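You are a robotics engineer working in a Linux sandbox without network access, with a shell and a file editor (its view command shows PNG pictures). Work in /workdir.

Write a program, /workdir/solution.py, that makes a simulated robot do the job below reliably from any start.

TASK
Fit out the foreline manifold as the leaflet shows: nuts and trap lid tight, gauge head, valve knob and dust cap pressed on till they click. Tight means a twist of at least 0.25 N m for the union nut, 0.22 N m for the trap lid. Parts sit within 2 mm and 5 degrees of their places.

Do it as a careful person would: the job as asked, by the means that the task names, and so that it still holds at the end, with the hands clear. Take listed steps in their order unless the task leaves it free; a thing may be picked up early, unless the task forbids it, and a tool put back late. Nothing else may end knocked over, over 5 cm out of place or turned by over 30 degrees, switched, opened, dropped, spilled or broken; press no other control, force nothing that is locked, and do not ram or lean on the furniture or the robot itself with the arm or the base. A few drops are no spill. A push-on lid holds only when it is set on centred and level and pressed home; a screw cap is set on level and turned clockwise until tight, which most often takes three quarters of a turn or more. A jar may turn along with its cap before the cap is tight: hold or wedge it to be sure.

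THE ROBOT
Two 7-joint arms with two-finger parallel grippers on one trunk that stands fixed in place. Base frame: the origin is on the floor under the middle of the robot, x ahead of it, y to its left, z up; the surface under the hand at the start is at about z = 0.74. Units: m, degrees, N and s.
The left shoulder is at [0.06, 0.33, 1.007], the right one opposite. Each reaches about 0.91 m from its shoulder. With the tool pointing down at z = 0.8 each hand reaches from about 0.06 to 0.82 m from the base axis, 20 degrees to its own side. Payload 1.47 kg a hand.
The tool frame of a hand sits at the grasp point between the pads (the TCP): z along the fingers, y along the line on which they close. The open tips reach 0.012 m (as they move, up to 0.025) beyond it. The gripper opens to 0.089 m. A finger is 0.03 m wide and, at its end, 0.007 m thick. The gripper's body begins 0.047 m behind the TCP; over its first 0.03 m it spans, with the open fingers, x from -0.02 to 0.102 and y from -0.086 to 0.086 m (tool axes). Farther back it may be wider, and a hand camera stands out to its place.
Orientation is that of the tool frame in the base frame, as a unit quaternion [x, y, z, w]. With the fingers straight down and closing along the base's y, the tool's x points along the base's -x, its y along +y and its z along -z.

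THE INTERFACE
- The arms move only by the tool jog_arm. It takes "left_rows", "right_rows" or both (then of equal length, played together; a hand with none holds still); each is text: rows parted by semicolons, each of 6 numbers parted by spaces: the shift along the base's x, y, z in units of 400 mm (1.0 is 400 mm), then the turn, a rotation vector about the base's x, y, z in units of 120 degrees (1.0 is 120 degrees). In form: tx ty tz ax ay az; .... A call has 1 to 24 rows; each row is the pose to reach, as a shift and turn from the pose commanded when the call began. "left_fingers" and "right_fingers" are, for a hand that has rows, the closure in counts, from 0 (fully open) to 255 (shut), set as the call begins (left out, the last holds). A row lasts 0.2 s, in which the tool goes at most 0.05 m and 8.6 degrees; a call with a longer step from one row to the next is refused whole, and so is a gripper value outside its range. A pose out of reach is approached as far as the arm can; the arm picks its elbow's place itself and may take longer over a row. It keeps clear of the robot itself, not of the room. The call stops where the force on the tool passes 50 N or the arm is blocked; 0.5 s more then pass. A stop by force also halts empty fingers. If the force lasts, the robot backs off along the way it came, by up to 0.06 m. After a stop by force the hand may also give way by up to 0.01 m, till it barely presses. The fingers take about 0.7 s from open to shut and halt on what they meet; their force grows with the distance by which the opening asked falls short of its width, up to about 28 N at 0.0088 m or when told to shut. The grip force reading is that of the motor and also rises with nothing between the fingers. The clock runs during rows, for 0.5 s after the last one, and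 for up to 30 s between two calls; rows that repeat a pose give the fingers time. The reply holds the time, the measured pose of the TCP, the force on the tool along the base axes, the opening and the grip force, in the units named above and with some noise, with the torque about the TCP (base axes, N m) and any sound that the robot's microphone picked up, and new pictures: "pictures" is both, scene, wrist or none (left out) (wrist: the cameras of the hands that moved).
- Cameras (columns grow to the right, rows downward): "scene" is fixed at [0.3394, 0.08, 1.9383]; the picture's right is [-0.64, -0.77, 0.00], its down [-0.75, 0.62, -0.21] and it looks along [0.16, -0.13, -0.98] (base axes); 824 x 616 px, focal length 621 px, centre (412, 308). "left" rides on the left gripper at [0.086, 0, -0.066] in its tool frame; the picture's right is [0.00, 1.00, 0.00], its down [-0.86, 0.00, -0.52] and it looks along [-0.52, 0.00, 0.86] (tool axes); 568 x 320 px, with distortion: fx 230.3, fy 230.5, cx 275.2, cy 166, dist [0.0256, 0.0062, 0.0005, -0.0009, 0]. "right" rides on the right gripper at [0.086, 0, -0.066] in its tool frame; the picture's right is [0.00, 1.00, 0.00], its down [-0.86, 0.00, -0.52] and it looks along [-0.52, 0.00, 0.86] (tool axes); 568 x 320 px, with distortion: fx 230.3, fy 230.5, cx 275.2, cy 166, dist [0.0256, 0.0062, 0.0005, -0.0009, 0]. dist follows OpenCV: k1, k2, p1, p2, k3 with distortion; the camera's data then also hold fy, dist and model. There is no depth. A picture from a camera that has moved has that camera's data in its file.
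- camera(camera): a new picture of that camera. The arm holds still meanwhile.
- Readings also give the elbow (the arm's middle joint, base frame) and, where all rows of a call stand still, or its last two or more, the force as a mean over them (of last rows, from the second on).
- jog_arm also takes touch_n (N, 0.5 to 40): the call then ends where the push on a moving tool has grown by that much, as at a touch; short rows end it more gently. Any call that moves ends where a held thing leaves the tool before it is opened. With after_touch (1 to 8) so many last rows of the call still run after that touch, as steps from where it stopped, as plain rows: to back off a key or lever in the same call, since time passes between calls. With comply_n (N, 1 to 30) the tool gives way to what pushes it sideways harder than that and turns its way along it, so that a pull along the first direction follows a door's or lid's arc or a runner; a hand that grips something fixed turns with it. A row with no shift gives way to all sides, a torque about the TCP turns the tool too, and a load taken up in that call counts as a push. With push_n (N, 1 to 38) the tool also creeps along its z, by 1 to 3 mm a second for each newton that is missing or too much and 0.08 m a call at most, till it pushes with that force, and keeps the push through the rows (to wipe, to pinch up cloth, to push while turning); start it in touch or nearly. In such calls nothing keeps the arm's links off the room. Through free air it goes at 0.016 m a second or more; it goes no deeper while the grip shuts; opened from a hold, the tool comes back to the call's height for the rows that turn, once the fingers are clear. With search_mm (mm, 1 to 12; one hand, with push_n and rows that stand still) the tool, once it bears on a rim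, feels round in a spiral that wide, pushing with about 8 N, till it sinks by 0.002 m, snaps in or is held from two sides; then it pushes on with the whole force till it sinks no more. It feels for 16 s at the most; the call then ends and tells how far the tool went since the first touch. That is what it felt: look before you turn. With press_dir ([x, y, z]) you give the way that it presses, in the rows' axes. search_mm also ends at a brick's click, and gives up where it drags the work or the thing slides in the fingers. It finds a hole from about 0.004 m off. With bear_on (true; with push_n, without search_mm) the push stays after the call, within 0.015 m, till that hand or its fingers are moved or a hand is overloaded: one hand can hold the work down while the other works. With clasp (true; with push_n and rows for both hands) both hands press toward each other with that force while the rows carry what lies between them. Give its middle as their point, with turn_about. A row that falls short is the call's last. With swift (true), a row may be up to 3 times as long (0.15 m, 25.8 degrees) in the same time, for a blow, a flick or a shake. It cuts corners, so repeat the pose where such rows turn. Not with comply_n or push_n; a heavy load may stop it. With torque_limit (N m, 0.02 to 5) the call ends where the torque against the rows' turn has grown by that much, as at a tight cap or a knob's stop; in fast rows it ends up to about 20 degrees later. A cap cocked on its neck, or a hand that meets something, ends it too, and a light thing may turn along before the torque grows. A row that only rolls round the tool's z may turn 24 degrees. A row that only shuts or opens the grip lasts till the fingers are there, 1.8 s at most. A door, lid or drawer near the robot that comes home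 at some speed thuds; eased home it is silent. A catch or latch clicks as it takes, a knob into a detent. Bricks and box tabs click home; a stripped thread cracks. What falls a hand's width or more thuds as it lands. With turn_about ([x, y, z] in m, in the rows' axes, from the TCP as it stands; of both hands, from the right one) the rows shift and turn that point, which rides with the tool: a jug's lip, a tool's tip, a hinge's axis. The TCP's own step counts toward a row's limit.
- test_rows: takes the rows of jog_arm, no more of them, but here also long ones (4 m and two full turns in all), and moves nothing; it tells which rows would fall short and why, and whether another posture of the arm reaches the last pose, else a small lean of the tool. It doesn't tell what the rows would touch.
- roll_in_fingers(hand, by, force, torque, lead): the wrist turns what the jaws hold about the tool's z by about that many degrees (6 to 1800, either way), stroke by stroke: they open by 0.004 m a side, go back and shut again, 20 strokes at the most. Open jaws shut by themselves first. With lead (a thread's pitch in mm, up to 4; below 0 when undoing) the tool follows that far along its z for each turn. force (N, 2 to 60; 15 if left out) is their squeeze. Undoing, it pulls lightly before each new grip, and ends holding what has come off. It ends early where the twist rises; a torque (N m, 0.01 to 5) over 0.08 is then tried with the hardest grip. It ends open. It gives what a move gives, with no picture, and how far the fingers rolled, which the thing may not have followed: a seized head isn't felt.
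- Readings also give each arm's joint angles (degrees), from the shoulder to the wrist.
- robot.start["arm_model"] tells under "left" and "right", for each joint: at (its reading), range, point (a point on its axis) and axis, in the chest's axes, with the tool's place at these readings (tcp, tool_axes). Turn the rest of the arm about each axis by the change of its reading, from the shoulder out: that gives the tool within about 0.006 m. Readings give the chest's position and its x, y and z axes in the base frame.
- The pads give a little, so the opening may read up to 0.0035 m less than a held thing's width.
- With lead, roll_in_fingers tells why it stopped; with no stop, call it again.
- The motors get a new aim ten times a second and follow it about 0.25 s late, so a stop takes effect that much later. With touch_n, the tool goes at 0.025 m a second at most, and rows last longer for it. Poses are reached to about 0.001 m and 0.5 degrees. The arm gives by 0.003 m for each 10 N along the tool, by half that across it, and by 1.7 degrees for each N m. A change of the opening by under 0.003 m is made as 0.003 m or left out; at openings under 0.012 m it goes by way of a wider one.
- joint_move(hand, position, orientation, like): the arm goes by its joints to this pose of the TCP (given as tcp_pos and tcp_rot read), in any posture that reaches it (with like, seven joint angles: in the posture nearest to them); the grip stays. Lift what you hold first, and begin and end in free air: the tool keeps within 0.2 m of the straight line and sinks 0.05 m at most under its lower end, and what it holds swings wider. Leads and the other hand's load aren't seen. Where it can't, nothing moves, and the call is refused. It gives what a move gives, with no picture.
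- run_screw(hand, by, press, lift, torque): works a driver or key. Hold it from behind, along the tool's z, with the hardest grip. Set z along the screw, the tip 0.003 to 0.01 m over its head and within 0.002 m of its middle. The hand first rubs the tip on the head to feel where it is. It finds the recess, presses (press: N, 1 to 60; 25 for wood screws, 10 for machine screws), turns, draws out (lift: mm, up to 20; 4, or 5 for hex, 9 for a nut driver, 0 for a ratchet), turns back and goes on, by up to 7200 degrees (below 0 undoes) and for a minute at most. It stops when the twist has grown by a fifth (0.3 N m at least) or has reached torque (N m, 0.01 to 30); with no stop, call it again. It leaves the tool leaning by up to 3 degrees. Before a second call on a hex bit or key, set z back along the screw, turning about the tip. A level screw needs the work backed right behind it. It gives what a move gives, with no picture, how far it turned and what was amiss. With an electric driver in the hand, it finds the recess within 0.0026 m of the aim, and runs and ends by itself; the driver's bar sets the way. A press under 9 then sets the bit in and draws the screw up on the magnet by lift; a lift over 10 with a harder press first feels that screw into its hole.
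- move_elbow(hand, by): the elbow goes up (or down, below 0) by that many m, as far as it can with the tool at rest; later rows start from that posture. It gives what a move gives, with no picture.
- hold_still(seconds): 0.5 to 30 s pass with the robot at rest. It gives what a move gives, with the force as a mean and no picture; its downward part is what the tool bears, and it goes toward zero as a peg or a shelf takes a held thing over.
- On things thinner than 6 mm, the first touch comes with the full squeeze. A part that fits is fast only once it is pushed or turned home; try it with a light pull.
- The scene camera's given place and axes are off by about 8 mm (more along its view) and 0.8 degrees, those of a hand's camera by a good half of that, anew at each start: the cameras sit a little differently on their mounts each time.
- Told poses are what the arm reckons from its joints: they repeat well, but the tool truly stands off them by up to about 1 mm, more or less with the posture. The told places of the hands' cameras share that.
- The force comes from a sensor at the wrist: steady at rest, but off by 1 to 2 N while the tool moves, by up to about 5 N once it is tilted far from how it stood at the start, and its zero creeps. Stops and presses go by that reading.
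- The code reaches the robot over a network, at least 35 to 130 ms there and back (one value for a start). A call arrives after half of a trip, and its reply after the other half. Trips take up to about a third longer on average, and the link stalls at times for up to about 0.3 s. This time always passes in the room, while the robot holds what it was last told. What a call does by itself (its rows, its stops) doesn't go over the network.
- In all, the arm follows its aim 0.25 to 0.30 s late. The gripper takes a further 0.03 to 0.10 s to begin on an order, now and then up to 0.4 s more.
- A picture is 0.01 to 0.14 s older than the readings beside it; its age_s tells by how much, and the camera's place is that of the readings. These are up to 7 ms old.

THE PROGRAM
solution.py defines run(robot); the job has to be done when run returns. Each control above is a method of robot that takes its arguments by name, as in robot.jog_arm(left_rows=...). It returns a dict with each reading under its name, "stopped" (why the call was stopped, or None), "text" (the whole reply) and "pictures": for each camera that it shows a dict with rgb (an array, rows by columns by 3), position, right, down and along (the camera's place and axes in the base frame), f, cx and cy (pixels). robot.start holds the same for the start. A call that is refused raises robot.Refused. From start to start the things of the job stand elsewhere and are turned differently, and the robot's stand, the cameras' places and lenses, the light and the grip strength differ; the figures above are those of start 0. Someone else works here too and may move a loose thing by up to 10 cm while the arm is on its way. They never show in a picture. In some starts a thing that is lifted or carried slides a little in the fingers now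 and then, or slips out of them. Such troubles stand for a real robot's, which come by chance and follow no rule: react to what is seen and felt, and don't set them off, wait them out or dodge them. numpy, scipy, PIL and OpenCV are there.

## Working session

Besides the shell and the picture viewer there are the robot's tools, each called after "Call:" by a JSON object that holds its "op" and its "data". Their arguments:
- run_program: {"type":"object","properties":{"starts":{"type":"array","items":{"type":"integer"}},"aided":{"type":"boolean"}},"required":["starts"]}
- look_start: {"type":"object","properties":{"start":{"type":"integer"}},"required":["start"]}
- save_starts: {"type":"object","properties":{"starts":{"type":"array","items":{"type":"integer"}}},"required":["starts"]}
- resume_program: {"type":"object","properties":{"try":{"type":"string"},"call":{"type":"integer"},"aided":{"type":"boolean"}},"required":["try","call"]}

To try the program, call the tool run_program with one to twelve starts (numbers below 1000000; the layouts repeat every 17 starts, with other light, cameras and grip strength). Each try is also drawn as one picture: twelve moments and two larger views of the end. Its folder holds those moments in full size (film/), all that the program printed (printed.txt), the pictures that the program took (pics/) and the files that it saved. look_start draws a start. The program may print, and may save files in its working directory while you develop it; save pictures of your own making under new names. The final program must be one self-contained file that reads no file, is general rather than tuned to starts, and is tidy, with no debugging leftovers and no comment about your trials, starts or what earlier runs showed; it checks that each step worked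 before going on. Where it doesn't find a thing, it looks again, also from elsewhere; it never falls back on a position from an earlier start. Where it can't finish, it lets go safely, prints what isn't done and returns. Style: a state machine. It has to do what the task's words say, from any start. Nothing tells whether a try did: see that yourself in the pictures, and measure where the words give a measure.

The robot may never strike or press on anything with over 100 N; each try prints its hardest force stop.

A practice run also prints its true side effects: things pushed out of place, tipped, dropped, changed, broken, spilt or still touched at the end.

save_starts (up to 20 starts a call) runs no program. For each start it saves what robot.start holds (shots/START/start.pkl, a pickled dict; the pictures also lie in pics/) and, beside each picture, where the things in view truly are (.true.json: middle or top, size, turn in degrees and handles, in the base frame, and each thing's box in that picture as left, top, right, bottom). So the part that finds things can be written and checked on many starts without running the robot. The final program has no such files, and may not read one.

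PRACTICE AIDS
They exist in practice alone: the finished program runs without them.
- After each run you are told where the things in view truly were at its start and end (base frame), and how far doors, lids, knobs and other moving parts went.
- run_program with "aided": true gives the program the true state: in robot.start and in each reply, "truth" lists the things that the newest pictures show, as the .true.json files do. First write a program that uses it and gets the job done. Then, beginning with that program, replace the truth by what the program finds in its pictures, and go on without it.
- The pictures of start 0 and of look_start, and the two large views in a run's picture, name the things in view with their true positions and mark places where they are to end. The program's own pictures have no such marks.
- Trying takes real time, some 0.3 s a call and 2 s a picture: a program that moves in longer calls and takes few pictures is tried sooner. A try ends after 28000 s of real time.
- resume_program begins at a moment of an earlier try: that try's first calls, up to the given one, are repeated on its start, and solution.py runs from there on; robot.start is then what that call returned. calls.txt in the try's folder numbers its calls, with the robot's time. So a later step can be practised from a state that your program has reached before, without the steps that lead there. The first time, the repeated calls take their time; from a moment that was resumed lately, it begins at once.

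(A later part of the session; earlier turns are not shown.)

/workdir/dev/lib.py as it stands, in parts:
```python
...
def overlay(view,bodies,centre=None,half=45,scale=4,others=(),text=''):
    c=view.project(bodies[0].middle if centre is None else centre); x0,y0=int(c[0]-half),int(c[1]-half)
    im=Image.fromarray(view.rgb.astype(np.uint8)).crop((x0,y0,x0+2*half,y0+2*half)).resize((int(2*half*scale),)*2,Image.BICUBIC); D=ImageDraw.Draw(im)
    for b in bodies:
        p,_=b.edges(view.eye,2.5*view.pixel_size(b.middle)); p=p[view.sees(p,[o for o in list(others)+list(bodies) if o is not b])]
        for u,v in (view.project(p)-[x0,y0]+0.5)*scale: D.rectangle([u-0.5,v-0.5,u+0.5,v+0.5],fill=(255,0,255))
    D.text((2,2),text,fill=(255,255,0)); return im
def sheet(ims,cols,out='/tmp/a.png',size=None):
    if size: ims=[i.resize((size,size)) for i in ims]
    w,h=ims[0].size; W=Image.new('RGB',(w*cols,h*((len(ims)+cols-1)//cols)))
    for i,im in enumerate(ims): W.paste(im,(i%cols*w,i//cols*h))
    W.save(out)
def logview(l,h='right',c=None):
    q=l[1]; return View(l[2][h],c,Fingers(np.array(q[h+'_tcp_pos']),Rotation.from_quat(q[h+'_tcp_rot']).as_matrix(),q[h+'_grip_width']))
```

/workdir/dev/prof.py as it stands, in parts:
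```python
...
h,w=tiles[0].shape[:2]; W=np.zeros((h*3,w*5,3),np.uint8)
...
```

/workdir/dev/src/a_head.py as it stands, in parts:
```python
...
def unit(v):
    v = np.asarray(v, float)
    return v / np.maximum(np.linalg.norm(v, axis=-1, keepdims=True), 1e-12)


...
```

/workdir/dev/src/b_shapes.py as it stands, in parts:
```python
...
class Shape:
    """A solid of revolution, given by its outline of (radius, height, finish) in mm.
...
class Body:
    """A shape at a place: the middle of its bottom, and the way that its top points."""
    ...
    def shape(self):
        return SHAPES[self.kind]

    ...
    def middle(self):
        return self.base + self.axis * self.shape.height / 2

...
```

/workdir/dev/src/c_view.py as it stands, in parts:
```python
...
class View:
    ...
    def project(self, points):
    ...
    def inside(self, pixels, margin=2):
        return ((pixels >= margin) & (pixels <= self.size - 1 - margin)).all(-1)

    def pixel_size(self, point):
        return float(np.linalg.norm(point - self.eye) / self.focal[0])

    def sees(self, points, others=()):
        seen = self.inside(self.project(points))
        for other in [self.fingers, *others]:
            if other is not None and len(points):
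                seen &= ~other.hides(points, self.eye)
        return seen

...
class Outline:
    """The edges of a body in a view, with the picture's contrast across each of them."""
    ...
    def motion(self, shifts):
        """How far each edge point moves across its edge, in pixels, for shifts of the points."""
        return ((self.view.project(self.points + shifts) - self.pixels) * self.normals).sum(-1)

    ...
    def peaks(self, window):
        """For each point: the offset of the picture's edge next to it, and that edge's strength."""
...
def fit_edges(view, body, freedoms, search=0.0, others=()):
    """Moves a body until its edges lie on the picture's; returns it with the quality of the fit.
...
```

```bash
cd /workdir/dev
cat > fitshape.py <<'EOF'
from lib import *
L=pickle.load(open('../runs/004_start8/log.pkl','rb')); c=np.load('c8b.npy')
views=[logview(l,c=c) for l in L]
T=pickle.load(open('T8.pkl','rb')); T['trap']=(0.4253,0.031); T['port']=(0.4249,-0.1304)
def cyl(f,*lv):
    o=[(0,0,f)]; z=0
    for r,h in lv: o+=[(r,z,f),(r,h,f)]; z=h
    return o+[(0,z,f)]
def tor(b,s,o,t,h,zc):
    rub=[(o-t+t*np.cos(a),zc+t*np.sin(a),'black') for a in np.radians(np.linspace(-120,120,9))]
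    return [(b,0,'steel'),(s,0,'steel')]+rub[:-1]+[rub[-1][:2]+('steel',),(s,h,'steel'),(b,h,'steel')]
M={
'port':(lambda R,h,b:[(0,0,'s'),(R,0,'s'),(R,h,'s'),(b,h,'k'),(b,1,'k'),(0,1,'k')],[21.5,16,13.5],0.774),
'trap':(lambda R,h,b,f,r:[(0,0,'s'),(R,0,'s'),(R,h,'s'),(b,h,'s'),(b,f,'s'),(r,f,'k'),(0,f,'k')],[24.5,35,20.5,2,7],0.774),
'ring':(tor,[10.5,13,17.4,2.6,11,5.5],0.74),'lring':(tor,[17.5,20,24.4,2.6,11,5.5],0.74),
'tube':(lambda a,b,c,d,e,f:cyl('s',(a,b),(c,d),(e,f)),[20,5,12,40,8,52],0.74),
'valve':(lambda a,b,c,d,e,f:cyl('s',(a,b),(c,d),(e,f)),[20,5,12,36,4,46],0.74),
'nozzle':(lambda a,b,c,d,e,f,g:cyl('s',(a,b),(c,d),(e,f))[:-1]+[(g,f,'k'),(0,f,'k')],[20,5,12,29,7.2,51,4.5],0.74),
'stop':(lambda a,b,c,d:cyl('s',(a,b),(c,d)),[20,5,9.5,32],0.74),
'cart':(lambda a,b,c,d:cyl('s',(a,b),(c,d)),[19.5,26,6.2,47],0.74),
'lid':(lambda a,b,c,d:cyl('s',(a,b),(c,d)),[29.5,24,17,40],0.74),
'nut':(lambda R,h,b,l:[(22.5,0,'b'),(R,0,'b'),(R,h,'b'),(b,h,'n'),(b,l,'n'),(22.5,l,'n')],[26,24,14,19],0.74),
'head':(lambda R,h,b,d:cyl('g',(R,h))[:-1]+[(b,h,'k'),(d,h,'w'),(0,h,'w')],[20,36,14.5,3],0.74),
'knob':(lambda a,b:cyl('s',(a,b)),[17,16],0.74),'cap':(lambda a,b:cyl('s',(a,b)),[10.3,23],0.74)}
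ims=[]
for k,(fn,p0,z0) in M.items():
    p=np.array(p0,float); SHAPES['x']=Shape(fn(*p)); b=Body('x',np.r_[T[k],z0])
    vs=[v for v in views if v.inside(v.project(b.middle),28) and v.sees(b.middle[None])[0] and np.linalg.norm(b.middle-v.eye)<0.26 and (k in('port','trap') or abs(v.eye[0]-0.425)<0.02 or (v.eye[0]-0.425)*(b.base[0]-0.425)>0)]
    for it in range(10):
        SHAPES['x']=S=Shape(fn(*p)); A=[];y=[];w=[]
        dS=[(Shape(fn(*(p+0.1*np.eye(len(p))[i]))).corners-S.corners)/0.1 for i in range(len(p))]
        for v in vs:
            o=Outline(v,b,(),3)
            if o.share<0.3: continue
            off,st=o.peaks(1.8 if it<4 else 1.0)
            q=o.points-b.base; r=np.hypot(q[:,0],q[:,1]); rz=np.c_[r,q[:,2]]; rad=np.c_[q[:,:2]/r[:,None],0*r]
            ci=(np.abs(rz[:,None,0]-S.corners[None,:,0])*50+np.abs(rz[:,None,1]-S.corners[None,:,1])).argmin(1)
            J=[o.motion(np.eye(3)[i]*1e-4)/0.1 for i in range(2)]+[o.motion((rad*d[ci,0:1]+UP*d[ci,1:2])*0.1)/0.1 for d in dS]
            A.append(np.column_stack(J)); y.append(off); w.append(st**2/(1+(off/(1.2 if it<4 else 0.6))**2)**2)
        A=np.concatenate(A);y=np.concatenate(y);w=np.concatenate(w)
        d=np.linalg.solve(A.T@(A*w[:,None])+0.3*np.eye(A.shape[1]),A.T@(w*y))*1.3
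        b.base[:2]+=d[:2]*1e-3; p+=d[2:]
    SHAPES['x']=Shape(fn(*p)); fits=[fit_edges(v,b,LEVEL*0.003,0.002) for v in vs]
    e=np.array([f[0].base-b.base for f in fits])[:,:2]*1e3
    print(k,len(vs),b.base[:2],np.round(p,2),'scatter',np.round(np.median(np.abs(e),0),2),np.round(np.abs(e).max(),2),'q',np.round(np.median([f[1] for f in fits]),2))
    vs.sort(key=lambda v:np.linalg.norm(b.middle-v.eye)*(1.6-np.hypot(*unit(b.middle-v.eye)[:2])))
    v=vs[0]; hh=int(0.036/v.pixel_size(b.middle)); ims.append(overlay(v,[b],half=hh,scale=150/hh,text=k))
sheet(ims,5,size=300)
EOF
time python3 fitshape.py
```

```text
port 15 [ 0.4248 -0.1304] [21.25 15.04 13.29] scatter [0.09 0.2 ] 1.19 q 0.56
trap 12 [0.4249 0.0316] [24.25 34.06 20.51 -1.5   7.45] scatter [0.09 0.05] 0.59 q 0.61
ring 7 [ 0.2482 -0.2721] [10.36 12.79 17.4   3.53 10.44  5.65] scatter [0.18 0.17] 0.54 q 0.77
lring 3 [0.245  0.1658] [17.19 19.38 24.05  3.22 10.77  5.94] scatter [0.03 0.07] 0.14 q 0.77
tube 6 [ 0.363 -0.397] [19.49  5.35 11.91 40.73  7.34 50.79] scatter [0.1  0.11] 0.82 q 0.65
valve 8 [ 0.3457 -0.2049] [19.31  6.92 11.84 35.06  3.81 45.65] scatter [0.09 0.29] 1.08 q 0.64
nozzle 3 [ 0.5201 -0.3493] [20.09  5.79 11.92 28.87  6.39 51.3   4.22] scatter [0.19 0.15] 0.27 q 0.53
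stop 6 [ 0.5132 -0.1464] [19.9   5.33  9.76 29.9 ] scatter [0.08 0.15] 0.37 q 0.62
cart 4 [0.3211 0.1205] [19.18 28.62  6.37 45.9 ] scatter [0.23 0.05] 0.45 q 0.62
lid 3 [ 0.4529 -0.4623] [28.64 25.72 16.83 40.36] scatter [0.02 0.12] 1.18 q 0.39
nut 6 [0.2859 0.0314] [25.95 24.33 14.05 23.92] scatter [0.16 0.16] 0.56 q 0.48
head 6 [ 0.3026 -0.0589] [19.57 36.07 14.68  3.23] scatter [0.15 0.15] 0.5 q 0.61
knob 7 [ 0.3378 -0.2969] [16.95 14.3 ] scatter [0.29 0.25] 0.8 q 0.72
cap 4 [ 0.2327 -0.1601] [10.35 22.47] scatter [0.23 0.04] 0.46 q 0.66
real	0m7.420s
user	0m6.923s
sys	0m0.545s
```

View /tmp/a.png

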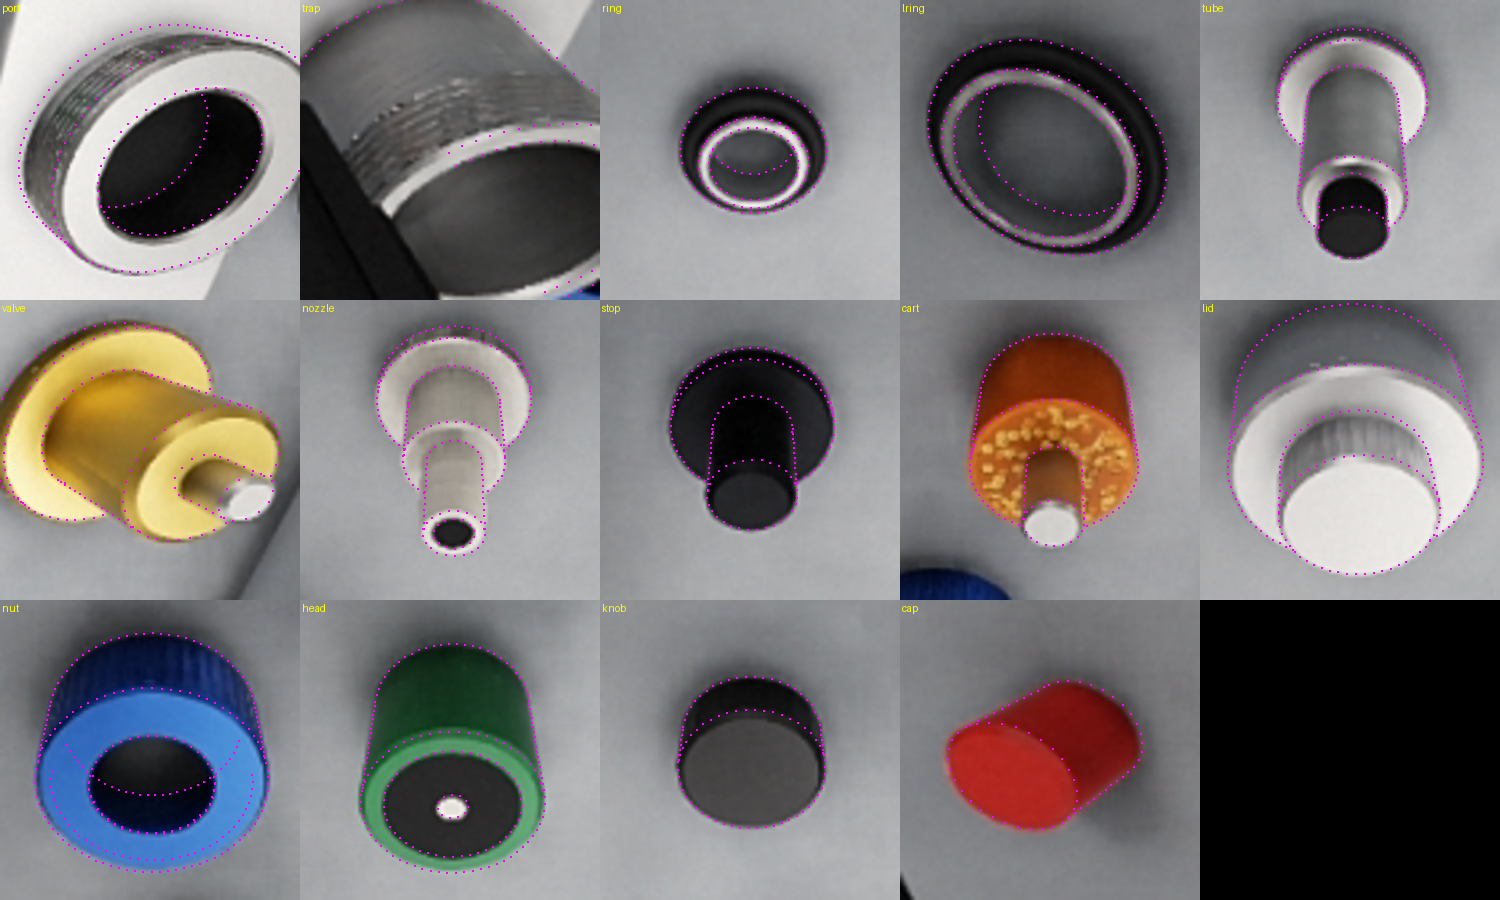

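```bash
cd /workdir; ls -la . dev dev/src runs; cat dev/src/a_head.py dev/src/b_shapes.py dev/src/c_view.py dev/lib.py
```

```text
.:
total 36
drwxr-xr-x  7 agent agent 4096 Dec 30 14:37 .
drwxr-xr-x 22 root  root  4096 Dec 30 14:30 ..
drwxr-xr-x  3 agent agent 4096 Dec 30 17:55 dev
drwxr-xr-x  2 agent agent 4096 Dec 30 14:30 pics
drwxr-xr-x  8 agent agent 4096 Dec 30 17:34 runs
drwxr-xr-x 19 agent agent 4096 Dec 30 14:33 shots
-rw-r--r--  1 agent agent 6765 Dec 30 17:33 solution.py
drwxr-xr-x  3 agent agent 4096 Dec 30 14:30 start0

dev:
total 88
drwxr-xr-x 3 agent agent 4096 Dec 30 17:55 .
drwxr-xr-x 7 agent agent 4096 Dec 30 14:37 ..
-rw-r--r-- 1 agent agent  553 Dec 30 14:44 T8.pkl
-rw-r--r-- 1 agent agent  176 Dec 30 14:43 c8.npy
-rw-r--r-- 1 agent agent  176 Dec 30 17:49 c8b.npy
-rw-r--r-- 1 agent agent 2489 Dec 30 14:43 cal1.py
-rw-r--r-- 1 agent agent 1261 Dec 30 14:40 e1.py
-rw-r--r-- 1 agent agent 1691 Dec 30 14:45 e2.py
-rw-r--r-- 1 agent agent 2939 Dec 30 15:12 e3.py
-rw-r--r-- 1 agent agent 3849 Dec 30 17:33 e4.py
-rw-r--r-- 1 agent agent 3496 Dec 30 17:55 fitshape.py
-rw-r--r-- 1 agent agent 1658 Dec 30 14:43 geo.py
-rw-r--r-- 1 agent agent 1335 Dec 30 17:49 lib.py
-rw-r--r-- 1 agent agent  605 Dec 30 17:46 lm.py
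-rw-r--r-- 1 agent agent  547 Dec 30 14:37 mont.py
-rw-r--r-- 1 agent agent  358 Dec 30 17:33 pp.py
-rw-r--r-- 1 agent agent 2402 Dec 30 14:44 prof.py
-rw-r--r-- 1 agent agent  982 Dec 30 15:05 rect.py
drwxr-xr-x 2 agent agent 4096 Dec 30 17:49 src
-rw-r--r-- 1 agent agent 1191 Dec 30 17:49 t1.py
-rw-r--r-- 1 agent agent 2916 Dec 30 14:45 xlib.py

dev/src:
total 32
drwxr-xr-x 2 agent agent 4096 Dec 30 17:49 .
drwxr-xr-x 3 agent agent 4096 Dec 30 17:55 ..
-rw-r--r-- 1 agent agent 1099 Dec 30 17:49 a_head.py
-rw-r--r-- 1 agent agent 9996 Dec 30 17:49 b_shapes.py
-rw-r--r-- 1 agent agent 6819 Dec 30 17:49 c_view.py

runs:
total 32
drwxr-xr-x 8 agent agent 4096 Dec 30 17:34 .
drwxr-xr-x 7 agent agent 4096 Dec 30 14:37 ..
drwxr-xr-x 3 agent agent 4096 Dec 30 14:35 002_start8
drwxr-xr-x 4 agent agent 4096 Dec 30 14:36 003_start8
drwxr-xr-x 4 agent agent 4096 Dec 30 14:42 004_start8
drwxr-xr-x 4 agent agent 4096 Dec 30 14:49 005_start8
drwxr-xr-x 4 agent agent 4096 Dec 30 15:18 006_start8
drwxr-xr-x 4 agent agent 4096 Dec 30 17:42 007_start8
"""Fits out the foreline manifold in the order of its leaflet.

Every part is a solid of revolution. One model of each serves to find it in a
picture, to measure it on the bench, in the fingers or on its port, and to keep
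the hand clear of it. A state machine takes the parts one at a time.
Lengths are in metres and angles in degrees unless a comment says otherwise.
"""
import itertools
from dataclasses import dataclass, field

import cv2
import numpy as np
from scipy import ndimage
from scipy.optimize import least_squares
from scipy.spatial.transform import Rotation

MM = 0.001
UP = np.array([0.0, 0.0, 1.0])
BENCH = 0.74


def unit(v):
    v = np.asarray(v, float)
    return v / np.maximum(np.linalg.norm(v, axis=-1, keepdims=True), 1e-12)


def heading(angle):
    return np.array([np.cos(np.radians(angle)), np.sin(np.radians(angle))])


def bearing(v):
    return float(np.degrees(np.arctan2(v[1], v[0])))


def wrap(angle):
    return (angle + 180.0) % 360.0 - 180.0


def apart(a, b):
    """Level distance between two points."""
    return float(np.hypot(a[0] - b[0], a[1] - b[1]))


# ---------------------------------------------------------------- shapes

class Shape:
    """A solid of revolution, given by its outline of (radius, height, finish) in mm.

    The outline runs outward along the bottom, up the side and inward over the
    top. Each finish is that of the face which begins at its corner.
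    """
    CELL = 0.25 * MM

    def __init__(self, outline):
        self.corners = np.array([c[:2] for c in outline], float) * MM
        self.finishes = [c[2] for c in outline]
        self.runs = np.roll(self.corners, -1, 0) - self.corners
        self.normals = unit(self.runs[:, ::-1] * [1, -1])
        self.radius, self.height = self.corners.max(0)
        self.real = self.corners[:, 0] + np.roll(self.corners[:, 0], -1) > 0
        cells = np.round(self.corners / self.CELL).astype(np.int32)
        self.solid = np.zeros(cells.max(0)[::-1] + 3, np.uint8)
        cv2.fillPoly(self.solid, [cells + [0, 1]], 1)
        self.solid = cv2.erode(self.solid, np.ones((3, 3), np.uint8))

    def hides(self, points, eye):
        """Which points (in the shape's frame) it hides from the eye."""
        rays = unit(eye - points)
        nearest = ((UP * self.height / 2 - points) * rays).sum(1)
        span = np.hypot(self.radius, self.height / 2)
        steps = np.maximum(nearest[:, None] + np.arange(-span, span, 0.7 * MM), 0.6 * MM)
        way = points[:, None] + rays[:, None] * steps[..., None]
        col = np.round(np.hypot(way[..., 0], way[..., 1]) / self.CELL).astype(int)
        row = np.round(way[..., 2] / self.CELL).astype(int) + 1
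        rows, cols = self.solid.shape
        return self.solid[row.clip(0, rows - 1), col.clip(0, cols - 1)].any(1)

    @staticmethod
    def _swept(section, turn):
        return np.stack([section[..., 0] * np.cos(turn), section[..., 0] * np.sin(turn),
                         section[..., 1] + 0 * turn], -1)

    def faces(self, eye, step):
        """Points on the faces that the eye sees, with their finishes and apparent areas."""
        points, areas, finishes = [], [], []
        for i in np.flatnonzero(self.real):
            length = np.linalg.norm(self.runs[i])
            bands = max(1, round(length / step))
            for band in range(bands):
                at = self.corners[i] + self.runs[i] * (band + 0.5) / bands
                count = max(3, round(2 * np.pi * at[0] / step))
                turn = (np.arange(count) + 0.5 * band) * 2 * np.pi / count
                ring = self._swept(at, turn)
                facing = (self._swept(self.normals[i], turn) * unit(eye - ring)).sum(1)
                points.append(ring)
                areas.append(facing * length / bands * 2 * np.pi * at[0] / count)
                finishes += [(self.finishes[i], self.normals[i, 1] > 0.5)] * count
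        points, areas = np.concatenate(points), np.concatenate(areas)
        keep = np.flatnonzero(areas > 0)
        keep = keep[~self.hides(points[keep], eye)]
        return points[keep], [finishes[i] for i in keep], areas[keep]

    def edges(self, eye, step):
        """Points and directions of the creases and outlines that the eye sees."""
        points, tangents = [], []
        for i, corner in enumerate(self.corners):
            if corner[0] > 0:
                count = max(10, round(2 * np.pi * corner[0] / step))
                turn = np.arange(count) * 2 * np.pi / count
                ring = self._swept(corner, turn)
                before, after = ((self._swept(self.normals[k], turn) * (eye - ring)).sum(1) > 0
                                 for k in (i - 1, i))
                sharp = (self.normals[i - 1] @ self.normals[i] < 0.3
                         or self.finishes[i - 1] != self.finishes[i])
                keep = (before != after) | (before & after & sharp)
                points.append(ring[keep])
                tangents.append(np.stack([-np.sin(turn), np.cos(turn), 0 * turn], 1)[keep])
            if self.runs[i, 1] > 3 * MM and corner[0] < np.hypot(eye[0], eye[1]):
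                count = max(1, round(self.runs[i, 1] / step))
                wall = corner + np.outer((np.arange(count) + 0.5) / count, self.runs[i])
                graze = np.arccos(corner[0] / np.hypot(eye[0], eye[1]))
                for side in (-graze, graze):
                    points.append(self._swept(wall, np.arctan2(eye[1], eye[0]) + side))
                    tangents.append(np.tile(UP, (count, 1)))
        points, tangents = np.concatenate(points), np.concatenate(tangents)
        keep = ~self.hides(points, eye)
        return points[keep], tangents[keep]


def centring_ring(bore, spigot, outside):
    turns = np.radians(np.linspace(-120, 120, 9))
    rubber = [(outside - 2.6 + 2.6 * np.cos(t), 5.5 + 2.6 * np.sin(t), "black") for t in turns]
    return Shape([(bore, 0, "steel"), (spigot, 0, "steel")] + rubber[:-1]
                 + [rubber[-1][:2] + ("steel",), (spigot, 11, "steel"), (bore, 11, "steel")])


def fitting(finish, *upper):
    return Shape([(0, 3, finish), (13.5, 3, finish), (13.5, 0, finish), (20, 0, finish),
                  (20, 5, finish)] + list(upper))


SHAPES = {
    "drying cartridge": Shape([(0, 0, "orange"), (19.5, 0, "orange"), (19.5, 26, "beads"),
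                               (6.2, 26, "beads"), (6.2, 47, "steel"), (0, 47, "steel")]),
    "small ring": centring_ring(10.5, 13, 17.4),
    "large ring": centring_ring(17.5, 20, 24.4),
    "gauge tube": fitting("steel", (12, 5, "steel"), (12, 40, "steel"), (8, 40, "black"),
                          (8, 52, "black"), (0, 52, "black")),
    "valve housing": fitting("brass", (12, 5, "brass"), (12, 36, "brass"), (4, 36, "steel"),
                             (4, 46, "steel"), (0, 46, "steel")),
    "blanking stopper": fitting("black", (9.5, 5, "black"), (9.5, 32, "black"), (0, 32, "black")),
    "hose nozzle": fitting("white", (12, 5, "white"), (12, 29, "white"), (7.2, 29, "white"),
                           (7.2, 51, "white"), (4.5, 51, "black"), (0, 51, "black")),
    "union nut": Shape([(22.5, 0, "blue"), (26, 0, "blue"), (26, 24, "blue"), (14, 24, "navy"),
                        (14, 19, "navy"), (22.5, 19, "navy")]),
    "trap lid": Shape([(0, 21, "steel"), (25.5, 21, "steel"), (25.5, 0, "steel"), (29.5, 0, "steel"),
                       (29.5, 24, "steel"), (17, 24, "steel"), (17, 40, "steel"), (0, 40, "steel")]),
    "gauge head": Shape([(0, 12, "black"), (8.5, 12, "black"), (8.5, 0, "green"), (20, 0, "green"),
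                         (20, 36, "green"), (14.5, 36, "black"), (3, 36, "white"), (0, 36, "white")]),
    "valve knob": Shape([(0, 10, "black"), (4.5, 10, "black"), (4.5, 0, "slate"), (17, 0, "slate"),
                         (17, 16, "slate"), (0, 16, "slate")]),
    "dust cap": Shape([(0, 20, "red"), (7.7, 20, "red"), (7.7, 0, "red"), (10.3, 0, "red"),
                       (10.3, 23, "red"), (0, 23, "red")]),
    "port": Shape([(0, 0, "steel"), (21.5, 0, "steel"), (21.5, 16, "steel"), (13.5, 16, "black"),
                   (13.5, 1, "black"), (0, 1, "black")]),
    "trap": Shape([(0, 0, "steel"), (24.5, 0, "steel"), (24.5, 36, "steel"), (20.5, 36, "steel"),
                   (20.5, 1, "steel"), (7, 1, "black"), (0, 1, "black")]),
}


@dataclass(eq=False)
class Body:
    """A shape at a place: the middle of its bottom, and the way that its top points."""
    kind: str
    base: np.ndarray
    axis: np.ndarray = field(default_factory=UP.copy)

    @property
    def shape(self):
        return SHAPES[self.kind]

    @property
    def frame(self):
        across = unit(np.cross([0.36, 0.48, 0.8], self.axis))
        return np.column_stack([across, np.cross(self.axis, across), self.axis])

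    @property
    def middle(self):
        return self.base + self.axis * self.shape.height / 2

    @property
    def lean(self):
        return float(np.degrees(np.arccos(np.clip(self.axis[2], -1, 1))))

    def local(self, points):
        return (points - self.base) @ self.frame

    def moved(self, shift, turn=(0, 0, 0)):
        """A copy, shifted and turned (in radians) about its middle."""
        axis = Rotation.from_rotvec(turn).apply(self.axis)
        return Body(self.kind, self.middle + shift - axis * self.shape.height / 2, axis)

    def hides(self, points, eye):
        return self.shape.hides(self.local(points), self.local(eye))

    def faces(self, eye, step):
        points, finishes, areas = self.shape.faces(self.local(eye), step)
        return points @ self.frame.T + self.base, finishes, areas

    def edges(self, eye, step):
        points, tangents = self.shape.edges(self.local(eye), step)
        return points @ self.frame.T + self.base, tangents @ self.frame.T


def tip_reach(opening):
    """How far the finger tips reach beyond the TCP: the fingers swing on 55 mm links."""
    return float(np.sqrt(0.055 ** 2 - (opening / 2 - 0.009) ** 2) - 0.030)


@dataclass
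class Fingers:
    """The two fingers, as boxes in the tool's frame."""
    position: np.ndarray
    axes: np.ndarray
    opening: float

    def boxes(self):
        pad, tip = self.opening / 2, tip_reach(self.opening)
        for low, high in (((-0.017, pad - 0.001, tip - 0.014), (0.017, pad + 0.009, tip + 0.001)),
                          ((-0.017, pad - 0.001, tip - 0.045), (0.017, pad + 0.016, tip - 0.010)),
                          ((-0.020, pad - 0.002, tip - 0.070), (0.020, pad + 0.036, tip - 0.038))):
            for side in (1, -1):
                yield np.sort(np.array([low, high]) * [1, side, 1], 0)

    def hides(self, points, eye):
        start = (eye - self.position) @ self.axes
        rays = (points - eye) @ self.axes
        rays[np.abs(rays) < 1e-9] = 1e-9
        hidden = np.zeros(len(points), bool)
        for low, high in self.boxes():
            one, other = (low - start) / rays, (high - start) / rays
            enter, leave = np.minimum(one, other).max(1), np.maximum(one, other).min(1)
            hidden |= (enter < leave) & (enter < 1) & (leave > 0)
        return hidden


# ---------------------------------------------------------------- pictures

class View:
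    """One picture with its camera. The correction is a shift and a turn in the camera's axes."""

    def __init__(self, picture, correction=None, fingers=None):
        self.rgb = np.asarray(picture["rgb"], np.float32)
        self.size = np.array(self.rgb.shape[1::-1])
        self.told_eye = np.array(picture["position"], float)
        axes = np.column_stack([picture["right"], picture["down"], picture["along"]])
        self.told_axes = Rotation.from_matrix(axes).as_matrix()
        self.focal = np.array([picture["f"], picture.get("fy", picture["f"])], float)
        self.centre = np.array([picture["cx"], picture["cy"]], float) - 0.5
        self.dist = np.array(picture.get("dist", np.zeros(5)), float)
        self.fingers = fingers
        self.odds = None
        self.correct(np.zeros(6) if correction is None else correction)

    def correct(self, correction):
        self.eye = self.told_eye + self.told_axes @ correction[:3]
        self.axes = self.told_axes @ Rotation.from_rotvec(correction[3:]).as_matrix()

    def project(self, points):
        seen = (np.asarray(points) - self.eye) @ self.axes
        depth = np.maximum(seen[..., 2], 1e-3)
        x, y = seen[..., 0] / depth, seen[..., 1] / depth
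        k1, k2, p1, p2, k3 = self.dist
        r2 = np.minimum(x * x + y * y, 9.0)
        gain = 1 + r2 * (k1 + r2 * (k2 + r2 * k3))
        bent = [x * gain + 2 * p1 * x * y + p2 * (r2 + 2 * x * x),
                y * gain + p1 * (r2 + 2 * y * y) + 2 * p2 * x * y]
        return np.stack(bent, -1) * self.focal + self.centre

    def inside(self, pixels, margin=2):
        return ((pixels >= margin) & (pixels <= self.size - 1 - margin)).all(-1)

    def pixel_size(self, point):
        return float(np.linalg.norm(point - self.eye) / self.focal[0])

    def sees(self, points, others=()):
        seen = self.inside(self.project(points))
        for other in [self.fingers, *others]:
            if other is not None and len(points):
                seen &= ~other.hides(points, self.eye)
        return seen

    def sample(self, pixels, image=None):
        pixels = np.clip(pixels, -9, 9999).astype(np.float32)
        return cv2.remap(self.rgb if image is None else image, pixels[..., 0], pixels[..., 1],
                         cv2.INTER_LINEAR, borderMode=cv2.BORDER_REPLICATE)


class Outline:
    """The edges of a body in a view, with the picture's contrast across each of them."""
    STEP = 0.25

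    def __init__(self, view, body, others, reach):
        points, tangents = body.edges(view.eye, max(1.5 * view.pixel_size(body.middle), 0.9 * MM))
        keep = view.sees(points, others) & (points[:, 2] > BENCH - MM)
        self.view, self.points = view, points[keep]
        self.share = keep.mean()
        if keep.sum() < 12:
            self.share = 0.0
            return
        self.pixels = view.project(self.points)
        along = unit(view.project(self.points + tangents[keep] * 0.1 * MM) - self.pixels)
        self.normals = along[:, ::-1] * [1, -1]
        count = int((reach + 1.5) / self.STEP)
        self.offsets = np.arange(-count, count + 1) * self.STEP
        across = self.pixels[:, None] + self.normals[:, None] * self.offsets[:, None]
        colours = sum(view.sample(across + along[:, None] * k) for k in (-0.8, 0, 0.8)) / 3
        slope = ndimage.gaussian_filter1d(colours, 0.6 / self.STEP, axis=1, order=1) / self.STEP
        level = ndimage.gaussian_filter1d(colours.mean(2), 1.5 / self.STEP, axis=1) + 60
        contrast = np.linalg.norm(slope, axis=2) / level
        self.strength = contrast / (contrast + 0.12)
        self.contrast = contrast

    def motion(self, shifts):
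        """How far each edge point moves across its edge, in pixels, for shifts of the points."""
        return ((self.view.project(self.points + shifts) - self.pixels) * self.normals).sum(-1)

    def support(self, offsets):
        index = np.round((offsets - self.offsets[0]) / self.STEP).astype(int)
        return self.strength[np.arange(len(self.points)), index.clip(0, len(self.offsets) - 1)]

    def peaks(self, window):
        """For each point: the offset of the picture's edge next to it, and that edge's strength."""
        c = self.contrast
        crest = np.zeros(c.shape, bool)
        crest[:, 1:-1] = (c[:, 1:-1] >= c[:, :-2]) & (c[:, 1:-1] > c[:, 2:])
        worth = crest * self.strength * np.exp(-0.5 * (self.offsets / window) ** 2)
        rows, best = np.arange(len(c)), worth.argmax(1).clip(1, c.shape[1] - 2)
        low, top, high = (c[rows, best + k] for k in (-1, 0, 1))
        fine = 0.5 * (low - high) / np.minimum(low - 2 * top + high, -1e-9)
        return (self.offsets[best] + fine.clip(-1, 1) * self.STEP,
                self.strength[rows, best] * crest[rows, best])


LEVEL = np.array([[1.0, 0, 0, 0, 0, 0], [0, 1.0, 0, 0, 0, 0]])


def fit_edges(view, body, freedoms, search=0.0, others=()):
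    """Moves a body until its edges lie on the picture's; returns it with the quality of the fit.

    Each row of freedoms is a shift and a turn by which the body may well be off.
    The first two are also searched through, as far as `search`.
    """
    pixel = view.pixel_size(body.middle)
    if search:
        outline = Outline(view, body, others, 1.5 * search / pixel)
        if outline.share < 0.15:
            return body, 0.0
        ways = unit(freedoms[:2, :3])
        rates = np.array([outline.motion(way * 0.1 * MM) / (0.1 * MM) for way in ways])
        line = np.arange(-search, search + 1e-9, max(0.5 * pixel, search / 25))
        grid = np.array([p for p in itertools.product(line, line) if np.hypot(*p) <= search])
        body = body.moved(grid[outline.support(grid @ rates).mean(1).argmax()] @ ways)
    start, amounts = body, np.zeros(len(freedoms))
    for window in (1.5, 1.2, 0.9, 0.9):
        outline = Outline(view, body, others, 3.0)
        if outline.share < 0.15:
            return body, 0.0
        offsets, strengths = outline.peaks(window)
        arms = outline.points - body.middle
        rates = np.column_stack([outline.motion(0.01 * (f[:3] + np.cross(f[3:], arms))) / 0.01
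                                 for f in freedoms])
        step = np.zeros(len(freedoms))
        for _ in range(4):
            misses = (offsets - rates @ step) / (0.6 * window)
            weights = strengths ** 2 / (1 + misses ** 2) ** 2
            step = np.linalg.solve(rates.T @ (rates * weights[:, None]) + np.eye(len(step)),
                                   rates.T @ (weights * offsets) - amounts)
        amounts += step
        change = amounts @ freedoms
        body = start.moved(change[:3], change[3:])
    return body, float(np.mean(strengths * (np.abs(offsets - rates @ step) < 0.9)))


import glob,os,pickle,json,sys,time
_d=os.path.dirname(os.path.abspath(__file__))
for _f in sorted(glob.glob(_d+'/src/*.py')): exec(compile(open(_f).read(),_f,'exec'))
from PIL import Image, ImageDraw
np.set_printoptions(precision=4,suppress=True,linewidth=200)
def overlay(view,bodies,centre=None,half=45,scale=4,others=(),text=''):
    c=view.project(bodies[0].middle if centre is None else centre); x0,y0=int(c[0]-half),int(c[1]-half)
    im=Image.fromarray(view.rgb.astype(np.uint8)).crop((x0,y0,x0+2*half,y0+2*half)).resize((int(2*half*scale),)*2,Image.BICUBIC); D=ImageDraw.Draw(im)
    for b in bodies:
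        p,_=b.edges(view.eye,2.5*view.pixel_size(b.middle)); p=p[view.sees(p,[o for o in list(others)+list(bodies) if o is not b])]
        for u,v in (view.project(p)-[x0,y0]+0.5)*scale: D.rectangle([u-0.5,v-0.5,u+0.5,v+0.5],fill=(255,0,255))
    D.text((2,2),text,fill=(255,255,0)); return im
def sheet(ims,cols,out='/tmp/a.png',size=None):
    if size: ims=[i.resize((size,size)) for i in ims]
    w,h=ims[0].size; W=Image.new('RGB',(w*cols,h*((len(ims)+cols-1)//cols)))
    for i,im in enumerate(ims): W.paste(im,(i%cols*w,i//cols*h))
    W.save(out)
def logview(l,h='right',c=None):
    q=l[1]; return View(l[2][h],c,Fingers(np.array(q[h+'_tcp_pos']),Rotation.from_quat(q[h+'_tcp_rot']).as_matrix(),q[h+'_grip_width']))
```

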